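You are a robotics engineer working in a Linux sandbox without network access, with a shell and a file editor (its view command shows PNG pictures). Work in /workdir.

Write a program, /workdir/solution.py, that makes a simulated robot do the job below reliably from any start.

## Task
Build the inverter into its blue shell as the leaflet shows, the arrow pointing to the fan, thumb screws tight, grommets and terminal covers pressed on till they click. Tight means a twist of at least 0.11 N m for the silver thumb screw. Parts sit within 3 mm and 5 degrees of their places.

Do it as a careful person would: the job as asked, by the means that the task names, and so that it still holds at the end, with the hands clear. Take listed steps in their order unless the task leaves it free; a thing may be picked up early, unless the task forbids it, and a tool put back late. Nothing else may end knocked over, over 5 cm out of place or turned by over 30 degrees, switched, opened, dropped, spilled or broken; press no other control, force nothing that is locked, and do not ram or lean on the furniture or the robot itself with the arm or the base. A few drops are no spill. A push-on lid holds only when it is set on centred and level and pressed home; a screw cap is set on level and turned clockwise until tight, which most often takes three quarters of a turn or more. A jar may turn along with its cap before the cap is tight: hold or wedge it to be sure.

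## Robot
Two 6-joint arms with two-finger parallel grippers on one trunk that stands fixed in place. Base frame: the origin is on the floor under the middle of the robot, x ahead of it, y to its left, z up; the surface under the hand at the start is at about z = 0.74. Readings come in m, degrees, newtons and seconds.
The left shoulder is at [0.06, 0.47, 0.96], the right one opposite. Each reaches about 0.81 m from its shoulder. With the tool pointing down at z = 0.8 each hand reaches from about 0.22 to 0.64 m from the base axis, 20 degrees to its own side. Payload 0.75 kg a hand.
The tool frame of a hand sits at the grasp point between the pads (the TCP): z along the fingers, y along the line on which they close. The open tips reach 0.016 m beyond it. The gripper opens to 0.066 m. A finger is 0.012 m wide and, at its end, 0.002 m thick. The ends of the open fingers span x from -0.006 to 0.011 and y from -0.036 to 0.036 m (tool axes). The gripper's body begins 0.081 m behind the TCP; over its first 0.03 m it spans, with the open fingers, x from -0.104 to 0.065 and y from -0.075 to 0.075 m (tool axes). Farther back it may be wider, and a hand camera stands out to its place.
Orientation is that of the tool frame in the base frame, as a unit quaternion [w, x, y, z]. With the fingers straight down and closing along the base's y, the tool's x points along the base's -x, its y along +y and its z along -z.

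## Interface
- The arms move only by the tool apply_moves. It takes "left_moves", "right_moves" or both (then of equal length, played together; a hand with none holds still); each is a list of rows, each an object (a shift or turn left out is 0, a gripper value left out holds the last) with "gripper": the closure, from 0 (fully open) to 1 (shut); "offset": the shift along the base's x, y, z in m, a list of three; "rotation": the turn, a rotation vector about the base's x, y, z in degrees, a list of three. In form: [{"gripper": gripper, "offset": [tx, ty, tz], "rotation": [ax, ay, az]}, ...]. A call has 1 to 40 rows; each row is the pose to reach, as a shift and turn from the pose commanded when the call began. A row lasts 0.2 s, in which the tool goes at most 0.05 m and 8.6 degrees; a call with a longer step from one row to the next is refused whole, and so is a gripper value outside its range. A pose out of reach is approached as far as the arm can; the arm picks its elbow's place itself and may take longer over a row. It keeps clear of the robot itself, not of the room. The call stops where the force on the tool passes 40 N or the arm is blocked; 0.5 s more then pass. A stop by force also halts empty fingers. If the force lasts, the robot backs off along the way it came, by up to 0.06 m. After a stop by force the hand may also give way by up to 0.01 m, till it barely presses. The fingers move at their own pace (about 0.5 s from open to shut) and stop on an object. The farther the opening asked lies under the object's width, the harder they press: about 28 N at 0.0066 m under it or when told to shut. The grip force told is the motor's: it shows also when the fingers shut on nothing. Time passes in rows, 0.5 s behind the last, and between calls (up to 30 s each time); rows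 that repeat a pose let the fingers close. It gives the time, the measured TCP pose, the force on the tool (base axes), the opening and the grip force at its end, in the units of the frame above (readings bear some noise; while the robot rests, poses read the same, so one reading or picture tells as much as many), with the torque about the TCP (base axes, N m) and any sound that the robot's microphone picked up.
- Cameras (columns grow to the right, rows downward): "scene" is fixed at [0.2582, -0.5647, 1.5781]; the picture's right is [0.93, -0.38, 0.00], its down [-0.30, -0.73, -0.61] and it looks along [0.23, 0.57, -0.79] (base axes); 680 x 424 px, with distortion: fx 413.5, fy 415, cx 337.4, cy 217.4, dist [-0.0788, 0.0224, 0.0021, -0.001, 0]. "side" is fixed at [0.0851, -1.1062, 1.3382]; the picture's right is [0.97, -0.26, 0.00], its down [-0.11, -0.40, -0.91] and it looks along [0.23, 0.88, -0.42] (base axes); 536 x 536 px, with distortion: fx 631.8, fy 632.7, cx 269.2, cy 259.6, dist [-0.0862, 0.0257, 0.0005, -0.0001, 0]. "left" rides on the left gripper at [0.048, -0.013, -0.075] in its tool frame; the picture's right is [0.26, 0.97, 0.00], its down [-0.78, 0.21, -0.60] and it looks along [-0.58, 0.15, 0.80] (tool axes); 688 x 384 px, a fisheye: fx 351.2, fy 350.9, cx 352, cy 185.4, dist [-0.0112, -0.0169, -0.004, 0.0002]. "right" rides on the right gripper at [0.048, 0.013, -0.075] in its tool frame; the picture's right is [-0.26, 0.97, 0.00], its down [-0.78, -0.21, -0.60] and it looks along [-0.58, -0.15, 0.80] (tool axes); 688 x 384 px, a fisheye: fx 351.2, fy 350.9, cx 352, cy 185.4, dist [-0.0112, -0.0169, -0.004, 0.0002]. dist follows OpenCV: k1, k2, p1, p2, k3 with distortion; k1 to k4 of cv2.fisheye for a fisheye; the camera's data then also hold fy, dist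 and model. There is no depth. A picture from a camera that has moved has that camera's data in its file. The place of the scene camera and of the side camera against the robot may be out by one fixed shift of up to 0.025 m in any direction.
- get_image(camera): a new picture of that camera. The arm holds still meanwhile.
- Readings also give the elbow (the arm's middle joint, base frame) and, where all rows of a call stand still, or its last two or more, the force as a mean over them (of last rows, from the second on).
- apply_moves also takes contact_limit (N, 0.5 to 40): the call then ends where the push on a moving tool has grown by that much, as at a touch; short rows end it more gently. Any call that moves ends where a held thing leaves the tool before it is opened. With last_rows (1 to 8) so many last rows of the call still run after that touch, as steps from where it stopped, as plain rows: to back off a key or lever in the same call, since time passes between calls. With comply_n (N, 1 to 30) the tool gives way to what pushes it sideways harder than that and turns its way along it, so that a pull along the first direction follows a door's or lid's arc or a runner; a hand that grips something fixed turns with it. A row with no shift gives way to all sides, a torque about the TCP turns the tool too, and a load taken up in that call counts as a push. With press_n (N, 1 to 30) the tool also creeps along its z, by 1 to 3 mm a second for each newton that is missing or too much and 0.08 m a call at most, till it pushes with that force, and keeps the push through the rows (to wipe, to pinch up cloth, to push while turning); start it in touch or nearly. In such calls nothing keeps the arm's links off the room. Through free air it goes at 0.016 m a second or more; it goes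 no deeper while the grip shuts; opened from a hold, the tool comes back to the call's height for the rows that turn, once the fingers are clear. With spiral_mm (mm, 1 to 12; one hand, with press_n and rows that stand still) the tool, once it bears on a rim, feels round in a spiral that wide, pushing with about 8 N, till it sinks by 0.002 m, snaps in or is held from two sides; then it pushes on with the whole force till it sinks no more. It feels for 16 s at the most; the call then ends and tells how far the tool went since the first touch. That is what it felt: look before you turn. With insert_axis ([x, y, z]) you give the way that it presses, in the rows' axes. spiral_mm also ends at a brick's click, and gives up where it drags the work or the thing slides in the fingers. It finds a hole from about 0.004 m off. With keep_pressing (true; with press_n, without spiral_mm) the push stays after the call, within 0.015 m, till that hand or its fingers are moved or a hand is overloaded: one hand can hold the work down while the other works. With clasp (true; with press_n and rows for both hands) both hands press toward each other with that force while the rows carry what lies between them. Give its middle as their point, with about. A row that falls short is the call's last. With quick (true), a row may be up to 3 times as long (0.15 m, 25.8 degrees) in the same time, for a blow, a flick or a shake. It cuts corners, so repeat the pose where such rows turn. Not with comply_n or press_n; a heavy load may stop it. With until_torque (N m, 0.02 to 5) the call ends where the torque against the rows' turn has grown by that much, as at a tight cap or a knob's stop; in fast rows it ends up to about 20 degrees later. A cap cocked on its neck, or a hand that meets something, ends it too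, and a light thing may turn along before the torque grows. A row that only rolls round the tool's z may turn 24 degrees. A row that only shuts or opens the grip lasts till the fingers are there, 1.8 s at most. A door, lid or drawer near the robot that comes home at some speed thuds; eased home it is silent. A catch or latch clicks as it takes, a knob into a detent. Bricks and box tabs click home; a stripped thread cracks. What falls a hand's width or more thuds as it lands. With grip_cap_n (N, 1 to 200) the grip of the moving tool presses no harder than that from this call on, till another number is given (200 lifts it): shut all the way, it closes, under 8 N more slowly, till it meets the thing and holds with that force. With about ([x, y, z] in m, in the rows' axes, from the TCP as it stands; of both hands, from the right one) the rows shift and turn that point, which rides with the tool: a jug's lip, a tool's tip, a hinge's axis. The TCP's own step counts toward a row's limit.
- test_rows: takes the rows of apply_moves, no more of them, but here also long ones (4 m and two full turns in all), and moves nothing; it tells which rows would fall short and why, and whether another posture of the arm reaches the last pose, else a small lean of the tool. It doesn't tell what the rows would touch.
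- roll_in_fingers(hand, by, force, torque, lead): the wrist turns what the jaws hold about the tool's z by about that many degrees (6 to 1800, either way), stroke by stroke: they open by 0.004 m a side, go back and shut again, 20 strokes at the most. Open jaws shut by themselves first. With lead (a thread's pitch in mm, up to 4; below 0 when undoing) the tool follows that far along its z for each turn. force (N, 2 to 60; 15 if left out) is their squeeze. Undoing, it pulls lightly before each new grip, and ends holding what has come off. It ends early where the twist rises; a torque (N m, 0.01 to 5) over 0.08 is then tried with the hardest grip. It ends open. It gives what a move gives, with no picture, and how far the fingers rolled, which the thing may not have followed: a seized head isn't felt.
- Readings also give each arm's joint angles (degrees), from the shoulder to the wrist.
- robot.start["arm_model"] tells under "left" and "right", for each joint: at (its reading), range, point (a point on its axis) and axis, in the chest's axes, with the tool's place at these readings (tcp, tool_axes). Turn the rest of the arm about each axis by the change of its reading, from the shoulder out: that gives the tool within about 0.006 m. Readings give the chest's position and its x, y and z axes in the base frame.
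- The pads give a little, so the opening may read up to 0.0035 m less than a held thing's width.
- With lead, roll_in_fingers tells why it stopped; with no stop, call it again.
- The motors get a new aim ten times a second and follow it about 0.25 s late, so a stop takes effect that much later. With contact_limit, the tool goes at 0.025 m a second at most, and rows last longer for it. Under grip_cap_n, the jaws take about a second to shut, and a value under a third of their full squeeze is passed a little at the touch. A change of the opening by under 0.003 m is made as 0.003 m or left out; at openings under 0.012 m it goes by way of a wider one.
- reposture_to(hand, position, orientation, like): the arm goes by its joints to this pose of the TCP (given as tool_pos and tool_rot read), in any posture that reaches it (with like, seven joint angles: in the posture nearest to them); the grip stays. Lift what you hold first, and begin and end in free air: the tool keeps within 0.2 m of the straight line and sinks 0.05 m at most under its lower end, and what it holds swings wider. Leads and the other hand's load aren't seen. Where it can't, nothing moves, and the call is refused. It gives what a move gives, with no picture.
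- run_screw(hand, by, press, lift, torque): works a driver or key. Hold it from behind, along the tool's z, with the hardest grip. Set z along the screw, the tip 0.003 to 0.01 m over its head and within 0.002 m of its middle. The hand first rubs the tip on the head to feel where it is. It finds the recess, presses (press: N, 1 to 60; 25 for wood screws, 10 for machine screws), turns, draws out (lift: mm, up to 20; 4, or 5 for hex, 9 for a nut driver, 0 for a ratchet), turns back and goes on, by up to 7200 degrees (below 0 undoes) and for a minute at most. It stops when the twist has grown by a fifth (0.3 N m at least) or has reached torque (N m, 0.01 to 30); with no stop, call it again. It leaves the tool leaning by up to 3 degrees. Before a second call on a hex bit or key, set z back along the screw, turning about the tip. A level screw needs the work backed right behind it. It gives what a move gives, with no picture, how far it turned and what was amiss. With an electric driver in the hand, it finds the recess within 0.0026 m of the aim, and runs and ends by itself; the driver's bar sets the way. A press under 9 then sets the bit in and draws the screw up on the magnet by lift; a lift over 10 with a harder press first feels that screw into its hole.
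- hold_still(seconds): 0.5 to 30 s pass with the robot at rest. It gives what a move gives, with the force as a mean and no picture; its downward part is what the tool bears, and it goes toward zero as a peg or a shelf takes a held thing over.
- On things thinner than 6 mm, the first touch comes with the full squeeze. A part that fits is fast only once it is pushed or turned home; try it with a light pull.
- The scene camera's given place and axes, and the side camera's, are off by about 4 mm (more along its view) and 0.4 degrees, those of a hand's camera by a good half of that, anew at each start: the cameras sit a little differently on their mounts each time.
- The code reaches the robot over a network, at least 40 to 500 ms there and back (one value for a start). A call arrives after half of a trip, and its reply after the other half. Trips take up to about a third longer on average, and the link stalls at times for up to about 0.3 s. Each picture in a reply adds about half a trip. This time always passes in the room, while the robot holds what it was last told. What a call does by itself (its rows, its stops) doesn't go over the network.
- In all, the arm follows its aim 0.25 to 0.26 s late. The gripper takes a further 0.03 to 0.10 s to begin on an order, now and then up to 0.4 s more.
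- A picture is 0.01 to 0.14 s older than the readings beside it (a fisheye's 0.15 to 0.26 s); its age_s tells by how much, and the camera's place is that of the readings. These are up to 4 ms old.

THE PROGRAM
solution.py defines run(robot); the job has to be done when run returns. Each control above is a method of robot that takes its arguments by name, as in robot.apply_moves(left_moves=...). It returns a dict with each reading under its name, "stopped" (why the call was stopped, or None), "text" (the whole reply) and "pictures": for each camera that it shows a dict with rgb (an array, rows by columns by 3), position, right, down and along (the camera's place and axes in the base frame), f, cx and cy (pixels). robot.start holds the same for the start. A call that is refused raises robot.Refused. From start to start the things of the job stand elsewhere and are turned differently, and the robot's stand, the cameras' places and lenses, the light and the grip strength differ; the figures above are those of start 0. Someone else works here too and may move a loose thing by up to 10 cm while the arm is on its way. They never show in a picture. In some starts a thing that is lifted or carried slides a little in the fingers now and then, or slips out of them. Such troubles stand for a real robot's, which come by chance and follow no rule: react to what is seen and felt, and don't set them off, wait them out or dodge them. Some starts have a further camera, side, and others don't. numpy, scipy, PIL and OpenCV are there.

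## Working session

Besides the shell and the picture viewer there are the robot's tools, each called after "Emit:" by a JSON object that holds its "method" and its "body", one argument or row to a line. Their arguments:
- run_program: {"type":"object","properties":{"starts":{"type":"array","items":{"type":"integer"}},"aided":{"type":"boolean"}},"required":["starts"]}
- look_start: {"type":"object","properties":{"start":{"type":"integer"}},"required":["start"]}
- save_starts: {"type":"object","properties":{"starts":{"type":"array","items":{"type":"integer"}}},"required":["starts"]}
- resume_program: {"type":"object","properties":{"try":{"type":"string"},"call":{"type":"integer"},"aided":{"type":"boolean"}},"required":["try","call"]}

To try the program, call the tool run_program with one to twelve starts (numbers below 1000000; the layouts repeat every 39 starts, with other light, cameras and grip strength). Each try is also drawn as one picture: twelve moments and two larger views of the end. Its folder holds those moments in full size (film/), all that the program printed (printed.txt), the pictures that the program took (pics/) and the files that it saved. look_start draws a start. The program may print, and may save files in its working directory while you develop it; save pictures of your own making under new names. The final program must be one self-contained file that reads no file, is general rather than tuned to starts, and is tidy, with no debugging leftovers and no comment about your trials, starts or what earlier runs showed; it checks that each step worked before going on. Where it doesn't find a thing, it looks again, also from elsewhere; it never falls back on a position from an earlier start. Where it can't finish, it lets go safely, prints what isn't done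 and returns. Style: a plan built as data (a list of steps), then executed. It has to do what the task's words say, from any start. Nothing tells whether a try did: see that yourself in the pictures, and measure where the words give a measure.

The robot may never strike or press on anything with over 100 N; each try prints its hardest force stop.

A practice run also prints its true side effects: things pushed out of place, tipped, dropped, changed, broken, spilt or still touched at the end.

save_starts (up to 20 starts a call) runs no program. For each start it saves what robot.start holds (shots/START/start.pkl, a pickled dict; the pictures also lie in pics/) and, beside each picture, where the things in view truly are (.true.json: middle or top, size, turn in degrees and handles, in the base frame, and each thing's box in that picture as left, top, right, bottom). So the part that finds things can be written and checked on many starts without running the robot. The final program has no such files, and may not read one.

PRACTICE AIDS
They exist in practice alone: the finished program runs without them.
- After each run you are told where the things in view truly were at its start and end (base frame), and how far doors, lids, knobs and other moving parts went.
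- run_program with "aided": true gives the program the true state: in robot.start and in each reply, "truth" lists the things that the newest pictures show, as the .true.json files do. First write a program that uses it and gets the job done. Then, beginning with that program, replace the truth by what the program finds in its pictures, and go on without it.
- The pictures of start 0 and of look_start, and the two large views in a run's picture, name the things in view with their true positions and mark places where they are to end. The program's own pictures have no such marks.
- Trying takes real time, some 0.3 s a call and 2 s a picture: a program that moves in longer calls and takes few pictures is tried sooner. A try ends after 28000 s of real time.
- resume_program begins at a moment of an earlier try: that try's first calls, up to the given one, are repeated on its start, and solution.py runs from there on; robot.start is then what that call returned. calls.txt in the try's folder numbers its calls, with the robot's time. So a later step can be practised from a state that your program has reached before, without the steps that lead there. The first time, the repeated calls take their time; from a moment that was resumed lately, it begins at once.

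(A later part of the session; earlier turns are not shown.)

View /workdir/v/b.png

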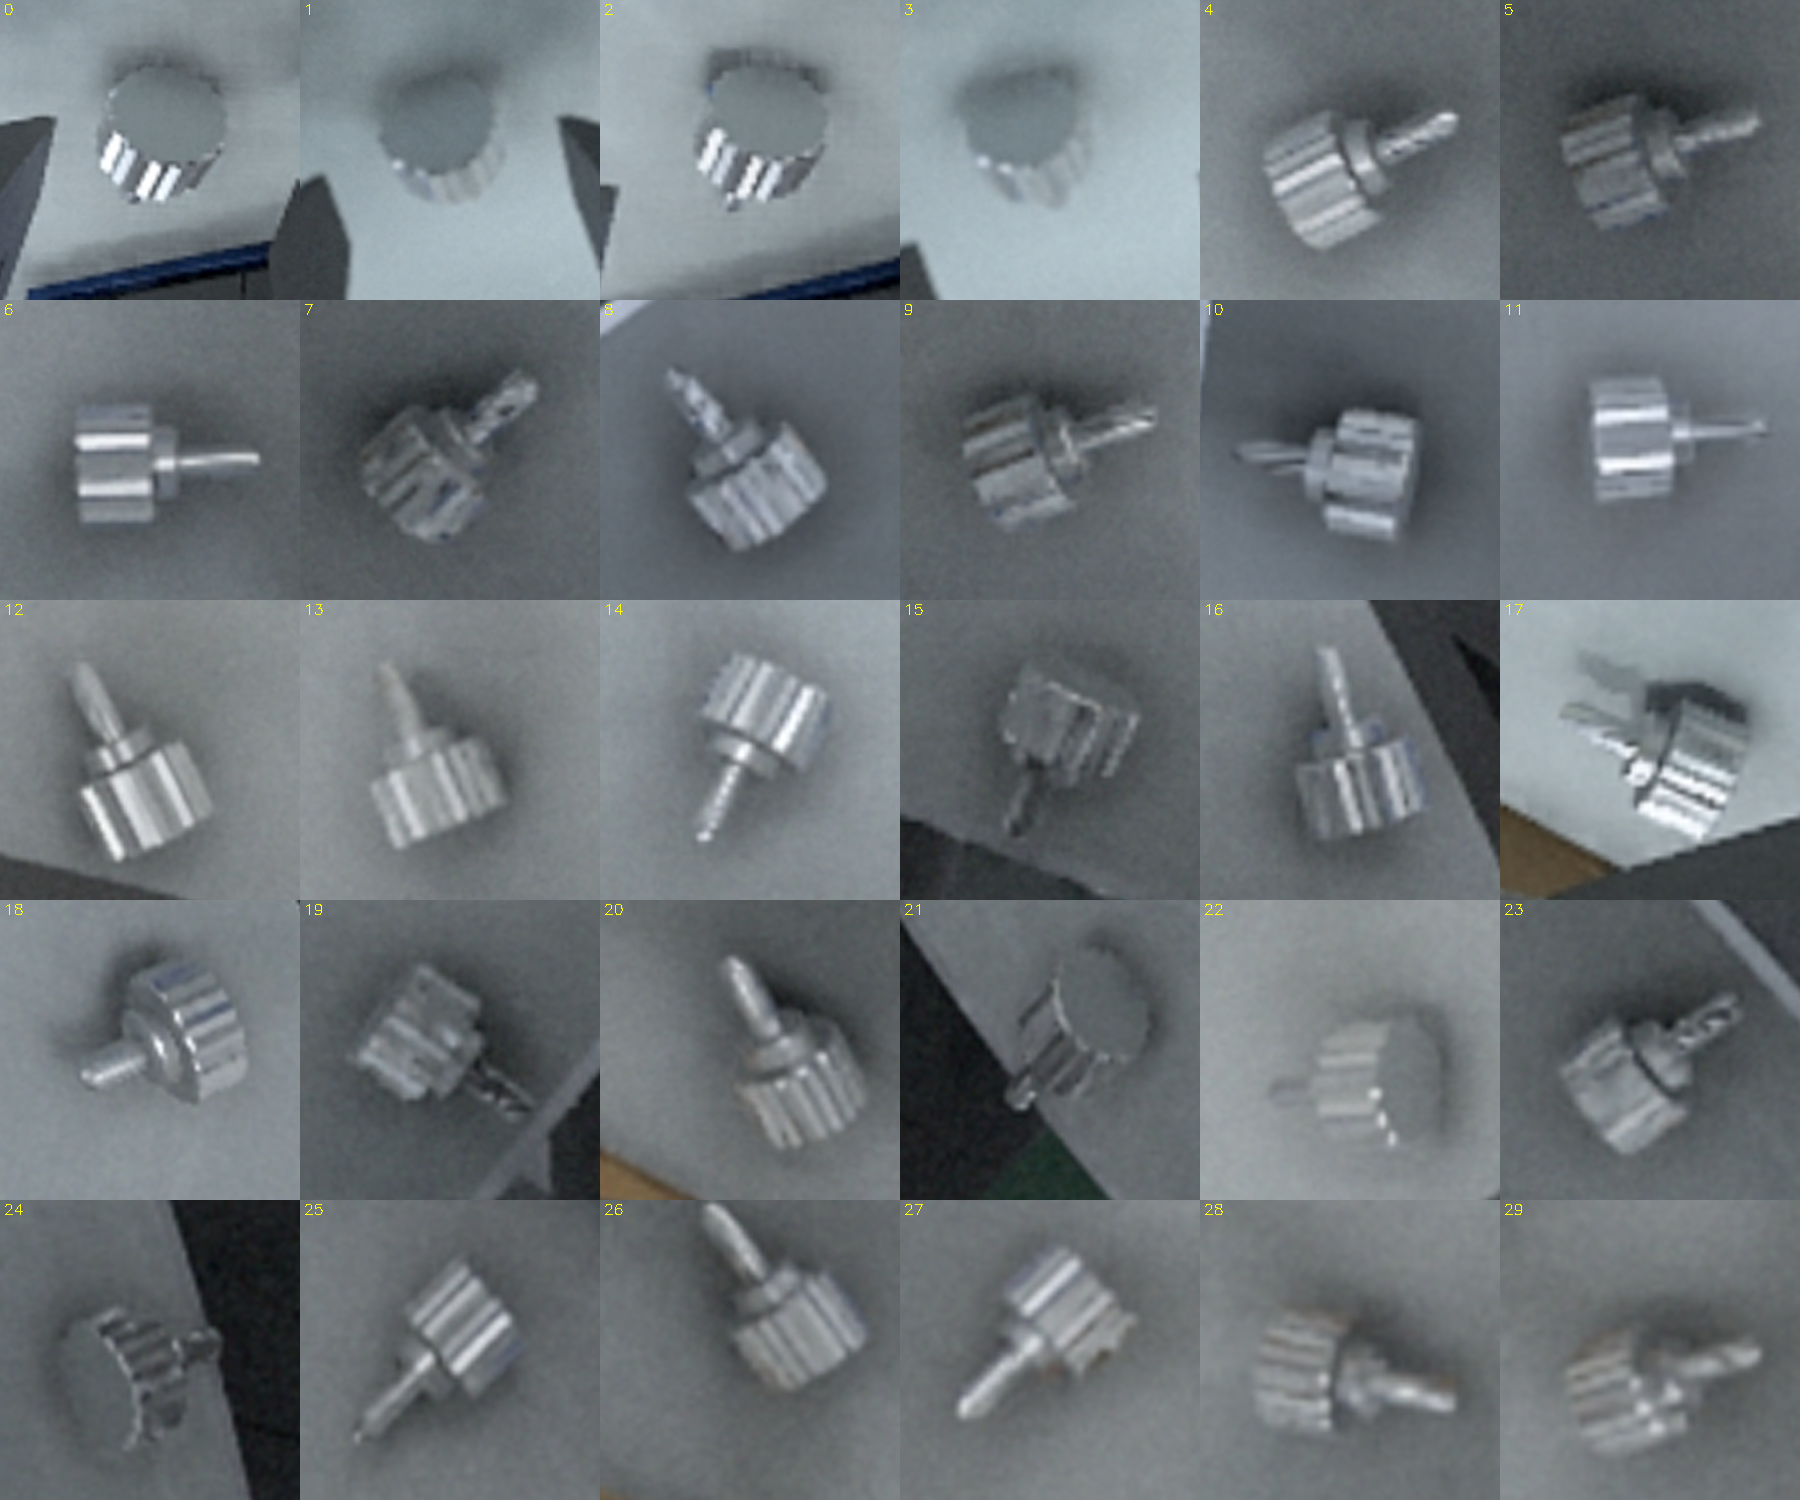

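```bash
cd /workdir; wc -l src/*.py exp/*.py *.py; ls runs | tail -20
```

```text
   103 src/a_geom.py
   100 src/b_model.py
    96 src/c_view.py
    92 src/d_fit.py
   146 src/e_parts.py
    66 src/f_arm.py
   119 src/g_world.py
   212 src/h_arm.py
   131 src/i_cell.py
    82 src/j_grasp.py
    42 src/k_skill.py
    42 exp/aid.py
    24 exp/common.py
    28 exp/e1.py
    40 exp/e2.py
    12 exp/e3.py
    26 exp/e4.py
    31 exp/e5.py
    40 exp/fine.py
    49 exp/hook.py
    23 exp/jit.py
    52 exp/old_arm.py
    54 exp/views.py
     8 build.py
    74 dev.py
     7 m.py
    17 mont.py
    33 r1.py
    19 r2.py
    10 r3.py
    23 r4.py
    20 r5.py
     6 r6.py
  1344 solution.py
    17 tab.py
    14 truthpose.py
  3202 total
007_start22
007_start8
008_start15
008_start8
009_start16
009_start8
010_start0
010_start15
010_start8
011_start27
011_start9
012_start19
012_start21
012_start28
013_start19
014_start12
014_start27
014_start30
014_start9
015_start27
```

```bash
cd /workdir; cat src/a_geom.py src/b_model.py src/c_view.py src/d_fit.py
```

```text
import itertools
from collections import namedtuple
from functools import cache, cached_property

import cv2
import numpy as np
from scipy.linalg import block_diag
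from scipy.spatial import ConvexHull
from scipy.spatial.transform import Rotation

MM = 0.001
TABLE = 0.74
X, Y, Z = np.eye(3)


# ---------------------------------------------------------------- poses (4 x 4 matrices)

def pose(p=(0, 0, 0), R=None):
    T = np.eye(4)
    T[:3, 3] = p
    if R is not None:
        T[:3, :3] = R
    return T


def shift(x=0.0, y=0.0, z=0.0):
    return pose((x, y, z))


def turn(axis, degrees):
    a = np.radians(degrees)
    K = skew(axis)
    return pose(R=np.eye(3) + np.sin(a) * K + (1 - np.cos(a)) * K @ K)


def skew(v):
    return np.array([[0, -v[2], v[1]], [v[2], 0, -v[0]], [-v[1], v[0], 0]], float)


def inv(T):
    return pose(-T[:3, :3].T @ T[:3, 3], T[:3, :3].T)


def apply(T, points):
    return np.asarray(points, float) @ T[:3, :3].T + T[:3, 3]


def twist(T):
    """A pose as six numbers: its shift and its rotation vector (radians)."""
    return np.r_[T[:3, 3], cv2.Rodrigues(np.ascontiguousarray(T[:3, :3]))[0].ravel()]


def untwist(v):
    return pose(v[:3], cv2.Rodrigues(np.array(v[3:], float))[0])


def unit(v):
    return v / (np.linalg.norm(v, axis=-1, keepdims=True) + 1e-12)


def norm(v):
    return float(np.linalg.norm(v))


def angle_between(a, b):
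    return float(np.degrees(np.arccos(np.clip(unit(a) @ unit(b), -1, 1))))


def gap_between(A, B):
    """How far apart two poses are, in metres and degrees."""
    v = twist(inv(A) @ B)
    return norm(v[:3]), np.degrees(norm(v[3:]))


def heading(v):
    return float(np.degrees(np.arctan2(v[1], v[0])))


def wrap(degrees):
    return (degrees + 180.0) % 360.0 - 180.0


def flat(x, y, yaw=0.0, z=TABLE):
    return shift(x, y, z) @ turn(Z, yaw)


def blend(A, B, t):
    """The pose a fraction t of the way from A to B."""
    return A @ untwist(t * twist(inv(A) @ B))


def adjoint(T):
    """Turns a twist in a frame into the same twist as seen from where that frame has the pose T."""
    return np.block([[T[:3, :3], skew(T[:3, 3]) @ T[:3, :3]], [np.zeros((3, 3)), T[:3, :3]]])


def doubt(mm, degrees):
    """A covariance of a twist from its spreads along and about the three axes."""
    return np.diag(np.r_[np.ones(3) * mm * MM, np.radians(np.ones(3) * degrees)] ** 2)


def carried(T, covariance):
    return adjoint(T) @ covariance @ adjoint(T).T


# ---------------------------------------------------------------- shapes of things

class Solid:
    """A convex piece of one paint. Edges flatter than `crease` show only in outline."""

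    def __init__(self, corners, paint, crease=35, drawn=True):
        self.corners = np.array(corners, float) * MM
        self.paint, self.drawn = paint, drawn
        hull = ConvexHull(self.corners)
        eq = hull.equations
        self.planes = eq[np.unique(eq.round(6), axis=0, return_index=True)[1]]
        self.edges = []
        for i, (face, around) in enumerate(zip(hull.simplices, hull.neighbors)):
            for k, j in enumerate(around):
                bend = eq[i, :3] @ eq[j, :3]
                if j > i and bend < 0.99999:
                    a, b = self.corners[np.delete(face, k)]
                    self.edges.append((a, b, eq[i, :3], eq[j, :3], bend < np.cos(np.radians(crease))))


def box(x, y, z, paint, **more):
    return Solid(list(itertools.product(x, y, z)), paint, **more)


def lathe(centre, profile, paint, axis=2, sides=24, **more):
    """A turned piece: `profile` lists (place along the axis, radius) in mm."""
    a = np.arange(sides) * 2 * np.pi / sides
    rings = [np.c_[r * np.cos(a), r * np.sin(a), np.full(sides, h)] for h, r in profile]
    return Solid(np.roll(np.vstack(rings), axis + 1, axis=1) + centre, paint, **more)


class Shape:
    """A thing made of solids, with points sampled along its edges."""

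    def __init__(self, solids, spacing=2.0):
        self.solids, self.spacing = solids, spacing * MM
        self.planes = np.vstack([s.planes for s in solids])
        self.first = np.cumsum([0] + [len(s.planes) for s in solids[:-1]])
        self.paints = np.array([s.paint for s in solids] + [""])
        self.corners = np.vstack([s.corners for s in solids])
        self.low, self.high = self.corners.min(axis=0), self.corners.max(axis=0)
        self.middle, self.radius = (self.low + self.high) / 2, norm(self.high - self.low) / 2

    def depth(self, points):
        """Roughly the distance of each point from the shape; below zero inside it."""
        d = points @ self.planes[:, :3].T + self.planes[:, 3]
        return np.maximum.reduceat(d, self.first, axis=1).min(axis=1)

    def cast(self, eye, rays):
        """For each ray from the eye: how far it gets, the solid it meets (-1 for none), the normal there."""
        height = (self.planes[:, :3] @ eye + self.planes[:, 3]).astype(np.float32)
        slope = rays.astype(np.float32) @ self.planes[:, :3].T.astype(np.float32)
        slope[np.abs(slope) < 1e-9] = 1e-9
        t = -height / slope
        enter = np.maximum.reduceat(np.where(slope < 0, t, 0), self.first, axis=1)
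        leave = np.minimum.reduceat(np.where(slope > 0, t, np.inf), self.first, axis=1)
        enter[enter >= leave] = np.inf
        far = enter.min(axis=1)
        face = np.abs(t - np.minimum(far, 9.0)[:, None]).argmin(axis=1)
        return far, np.where(np.isfinite(far), enter.argmin(axis=1), -1), self.planes[face, :3]

    @cached_property
    def probes(self):
        """Points along all edges, for telling how near the shape comes to another."""
        step = min(3 * self.spacing, self.radius / 2)
        points = np.vstack([np.linspace(a, b, int(norm(b - a) / step) + 2) for s in self.solids for a, b, *_ in s.edges])
        return points[np.unique((points / (step / 3)).round(), axis=0, return_index=True)[1]]

    @cached_property
    def samples(self):
        rows = []
        for k, solid in enumerate(self.solids):
            for a, b, n1, n2, sharp in solid.edges if solid.drawn else ():
                count = max(1, round(norm(b - a) / self.spacing))
                for t in (np.arange(count) + 0.5) / count:
                    rows.append(np.r_[a + t * (b - a), unit(b - a), n1, n2, sharp, k])
        return np.array(rows)

    def outline(self, eye):
        """The edge samples that can be seen from the eye: their rows in `samples`."""
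        s = self.samples
        rays = s[:, :3] - eye
        front1, front2 = (rays * s[:, 6:9]).sum(1) < 0, (rays * s[:, 9:12]).sum(1) < 0
        index = np.flatnonzero(np.where(s[:, 12] > 0, front1 | front2, front1 ^ front2))
        length = np.linalg.norm(rays[index], axis=1)
        return index[self.cast(eye, rays[index] / length[:, None])[0] > length - 0.3 * MM]


def separation(a, at_a, b, at_b, far):
    """Roughly the distance between two shapes at two poses, told up to `far`."""
    nearest = far
    if norm(apply(at_a, a.middle) - apply(at_b, b.middle)) < a.radius + b.radius + far:
        for one, other, T in ((a, b, inv(at_b) @ at_a), (b, a, inv(at_a) @ at_b)):
            P = apply(T, one.probes)
            P = P[((P > other.low - far) & (P < other.high + far)).all(axis=1)]
            if len(P):
                nearest = min(nearest, other.depth(P).min())
    return nearest


# ---------------------------------------------------------------- pictures

class View:
    """A picture with its lens; `T` is the camera's pose in the base frame."""

    def __init__(self, picture, T=None):
        self.rgb = picture["rgb"]
        self.f = np.array([picture["f"], picture.get("fy", picture["f"])])
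        self.c = np.array([picture["cx"], picture["cy"]])
        self.dist = np.array(picture.get("dist", np.zeros(5)), float)
        self.fisheye = picture.get("model") == "fisheye"
        self.size = np.array(self.rgb.shape[1::-1])
        axes = np.c_[picture["right"], picture["down"], picture["along"]]
        self.T = pose(picture["position"], Rotation.from_matrix(axes).as_matrix()) if T is None else T
        self.clear = np.ones(self.rgb.shape[:2], np.uint8)

    def pixels(self, P):
        """Where points given in the camera's frame fall in the picture."""
        k = self.dist
        if self.fisheye:
            r = np.hypot(P[..., 0], P[..., 1]) + 1e-12
            t = np.arctan2(r, P[..., 2])
            u = np.minimum(t, 1.25) ** 2
            bent = t * (1 + u * (k[0] + u * (k[1] + u * (k[2] + u * k[3]))))
            return P[..., :2] * (bent / r)[..., None] * self.f + self.c
        x, y = np.moveaxis(P[..., :2] / np.maximum(P[..., 2:], 1e-3), -1, 0)
        u = np.minimum(x * x + y * y, 1.5)
        g = 1 + u * (k[0] + u * (k[1] + u * k[4]))
        bent = np.stack([x * g + 2 * k[2] * x * y + k[3] * (u + 2 * x * x),
                         y * g + 2 * k[3] * x * y + k[2] * (u + 2 * y * y)], -1)
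        return bent * self.f + self.c

    def rays(self, uv):
        """Unit rays in the camera's frame through pixels."""
        K = np.array([[self.f[0], 0, self.c[0]], [0, self.f[1], self.c[1]], [0, 0, 1]])
        undo = cv2.fisheye.undistortPoints if self.fisheye else cv2.undistortPoints
        xy = undo(np.array(uv, float).reshape(-1, 1, 2), K, self.dist).reshape(-1, 2)
        return unit(np.c_[xy, np.ones(len(xy))])

    def project(self, points):
        return self.pixels(apply(inv(self.T), points))

    def on_level(self, uv, z):
        """Where the rays through pixels meet the level z."""
        rays = self.rays(uv) @ self.T[:3, :3].T
        return self.T[:3, 3] + rays * ((z - self.T[2, 3]) / np.minimum(rays[:, 2:], -1e-3))

    def sample(self, image, uv):
        uv = np.asarray(uv, np.float32)
        uv = uv if uv.ndim == 3 else uv[None]
        return cv2.remap(image, uv[..., 0], uv[..., 1], cv2.INTER_LINEAR)

    @cached_property
    def colour(self):
        """The picture, smoothed and scaled so that the grey bench is about (1, 1, 1)."""
        image = cv2.GaussianBlur(self.rgb.astype(np.float32), (0, 0), 0.7)
        some = image[::4, ::4].reshape(-1, 3)
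        bright = some.mean(axis=1)
        grey = (np.ptp(some, axis=1) < 0.22 * bright) & (bright > 0.55 * np.percentile(bright, 85))
        return image / (np.median(some[grey], axis=0) if grey.sum() > 50 else np.float32(140))

    def mask(self, paint, least=0.4):
        return ((likeness(paint, self.colour) > least) & (self.clear > 0)).astype(np.uint8)


# Each paint: its hue (degrees) and how far that may be off, its range of saturation, its range of brightness.
PAINTS = {
    "blue": (221, 12, (0.42, 1.0), (0.12, 9.0)),
    "yellow": (52, 13, (0.35, 1.0), (0.55, 9.0)),
    "brass": (42, 12, (0.2, 1.0), (0.15, 9.0)),
    "wood": (30, 8, (0.38, 1.0), (0.15, 9.0)),
    "red": (356, 12, (0.50, 1.0), (0.30, 9.0)),
    "pink": (342, 14, (0.17, 0.62), (0.65, 9.0)),
    "green": (140, 32, (0.28, 1.0), (0.10, 9.0)),
    "pale": (66, 26, (0.08, 0.30), (0.75, 9.0)),
    "silver": (0, 180, (0.0, 0.30), (0.3, 9.0)),
    "white": (0, 180, (0.0, 0.20), (1.05, 9.0)),
    "copper": (26, 8, (0.40, 1.0), (0.3, 9.0)),
    "black": (0, 180, (0.0, 0.42), (0.0, 0.52)),
    "any": (0, 180, (0.0, 1.0), (0.0, 9.0)),
}


def likeness(paint, colour):
    """How well colours (last axis) suit a paint, from 0 to 1."""
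    hue, spread, saturation, brightness = PAINTS[paint]
    h, s, v = np.moveaxis(cv2.cvtColor(np.ascontiguousarray(colour, np.float32), cv2.COLOR_RGB2HSV), -1, 0)

    def ramp(x):
        return np.clip(0.5 + x, 0, 1)

    return (ramp((1.5 * spread - np.abs(wrap(h - hue))) / spread)
            * ramp((s - saturation[0]) / (0.5 * saturation[0]) if saturation[0] else 1) * ramp((saturation[1] - s) / 0.15 if saturation[1] < 1 else 1)
            * ramp((v - brightness[0]) / (0.5 * brightness[0]) if brightness[0] else 1) * ramp((brightness[1] - v) / 0.3))


# ---------------------------------------------------------------- fitting a shape to a picture

Edges = namedtuple("Edges", "index points normals targets weights bold")
Fit = namedtuple("Fit", "T cover seen spread")


def find_edges(view, shape, seen_as, reach, hidden_by=()):
    """Search `reach` pixels to both sides of each visible edge sample for that edge in the picture.

    `seen_as` is the shape's pose in the camera's frame; `hidden_by` lists other (shape, pose) pairs there.
    """
    eye = inv(seen_as)[:3, 3]
    index = shape.outline(eye)
    P = apply(seen_as, shape.samples[index, :3])
    uv = view.pixels(P)
    along = view.pixels(P + 0.1 * MM * shape.samples[index, 3:6] @ seen_as[:3, :3].T) - uv
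    normals = unit(along[:, ::-1] * (1, -1))
    keep = (P[:, 2] > 0.01) & ((uv > 3) & (uv < view.size - 4)).all(axis=1)
    if keep.any():
        keep[keep] = view.sample(view.clear, uv[keep])[0] > 0
    for other, T in hidden_by:
        keep &= other.cast(inv(T)[:3, 3], unit(P) @ T[:3, :3])[0] > np.linalg.norm(P, axis=1) - MM
    index, uv, normals = index[keep], uv[keep], normals[keep]
    if not len(index):
        return Edges(index, np.zeros((0, 3)), normals, uv, np.zeros(0), np.zeros(0, bool))

    (far_a, a, face_a), (far_b, b, face_b) = (
        shape.cast(eye, view.rays(uv + side * normals) @ seen_as[:3, :3]) for side in (-1.5, 1.5))
    paint_a, paint_b = shape.paints[a], shape.paints[b]
    bold = paint_a != paint_b
    creased = (a >= 0) & ((face_a * face_b).sum(axis=1) < 0.85) & (reach <= 2)
    keep = bold | creased
    index, uv, normals, paint_a, paint_b, bold = (x[keep] for x in (index, uv, normals, paint_a, paint_b, bold))
    if not len(index):
        return Edges(index, np.zeros((0, 3)), normals, uv, np.zeros(0), bold)

    steps = np.arange(-reach - 2, reach + 3)
    line = uv[:, None] + steps[:, None] * normals[:, None]
    colour = view.sample(view.colour, line)
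    clear = view.sample(view.clear, line) > 0
    change = np.linalg.norm(colour[:, 2:] - colour[:, :-2], axis=2)
    before, here, after = change[:, :-2], change[:, 1:-1], change[:, 2:]
    score = np.tanh(here / 0.12) * ((here >= before) & (here > after) & clear[:, :-4] & clear[:, 4:])
    for paint in set(paint_a[bold]) | set(paint_b[bold]):
        if paint:
            like = likeness(paint, colour)
            for own, other, inner, outer in ((paint_a, paint_b, like[:, :-4], like[:, 4:]),
                                             (paint_b, paint_a, like[:, 4:], like[:, :-4])):
                rows = bold & (own == paint)
                score[rows] *= inner[rows]
                rows &= other == ""
                score[rows] *= 1 - 0.85 * outer[rows]
    best = (score * np.exp(-0.5 * (steps[2:-2] / (reach + 0.5)) ** 2)).argmax(axis=1)
    pick = np.arange(len(index)), best
    fine = 0.5 * (after[pick] - before[pick]) / np.maximum(2 * here[pick] - before[pick] - after[pick], 1e-6)
    targets = uv + (steps[2:-2][best] + np.clip(fine, -0.5, 0.5))[:, None] * normals
    weights = np.where(score[pick] > 0.12, score[pick], 0) * np.where(bold, 1.0, 0.3)
    return Edges(index, shape.samples[index, :3], normals, targets, weights, bold)


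def edge_misfit(view, seen_as, edges):
    """How far each edge lies off in pixels, and how that changes with a twist of the shape."""
    P = apply(seen_as, edges.points)
    uv = view.pixels(P)
    pull = np.stack([((view.pixels(P + 1e-5 * axis) - uv) * edges.normals).sum(axis=1)
                     for axis in seen_as[:3, :3].T], axis=1) / 1e-5
    return ((edges.targets - uv) * edges.normals).sum(axis=1), np.c_[pull, np.cross(edges.points, pull)]


def fit_shape(view, shape, guess, spread, reaches=(14, 10, 6, 4, 2, 2), hidden_by=(), start=None):
    """Fit a shape's pose (base frame) to a picture, given a guess and its covariance in the shape's frame."""
    to_camera = inv(view.T)
    hidden_by = [(other, to_camera @ T) for other, T in hidden_by]
    expected = to_camera @ guess
    seen_as = expected if start is None else to_camera @ start
    prior = information = np.linalg.inv(spread)
    cover = seen = 0
    for reach in reaches:
        edges = find_edges(view, shape, seen_as, reach, hidden_by)
        seen = int(edges.bold.sum())
        if (edges.weights > 0).sum() < 6:
            return Fit(view.T @ seen_as, 0.0, seen, spread)
        for scale in (max(0.5, reach / 2), max(0.5, reach / 4), max(0.5, reach / 6)):
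            miss, J = edge_misfit(view, seen_as, edges)
            w = edges.weights / (1 + (miss / scale) ** 2) ** 2 / (1 + scale ** 2)
            information = prior + J.T @ (w[:, None] * J)
            step = np.linalg.solve(information, J.T @ (w * miss) - prior @ twist(inv(expected) @ seen_as))
            seen_as = seen_as @ untwist(step)
        cover = float(((np.abs(miss) < max(1.0, reach / 3)) & (edges.weights > 0) & edges.bold).sum()) / max(seen, 1)
    return Fit(view.T @ seen_as, cover, seen, np.linalg.inv(information))
```

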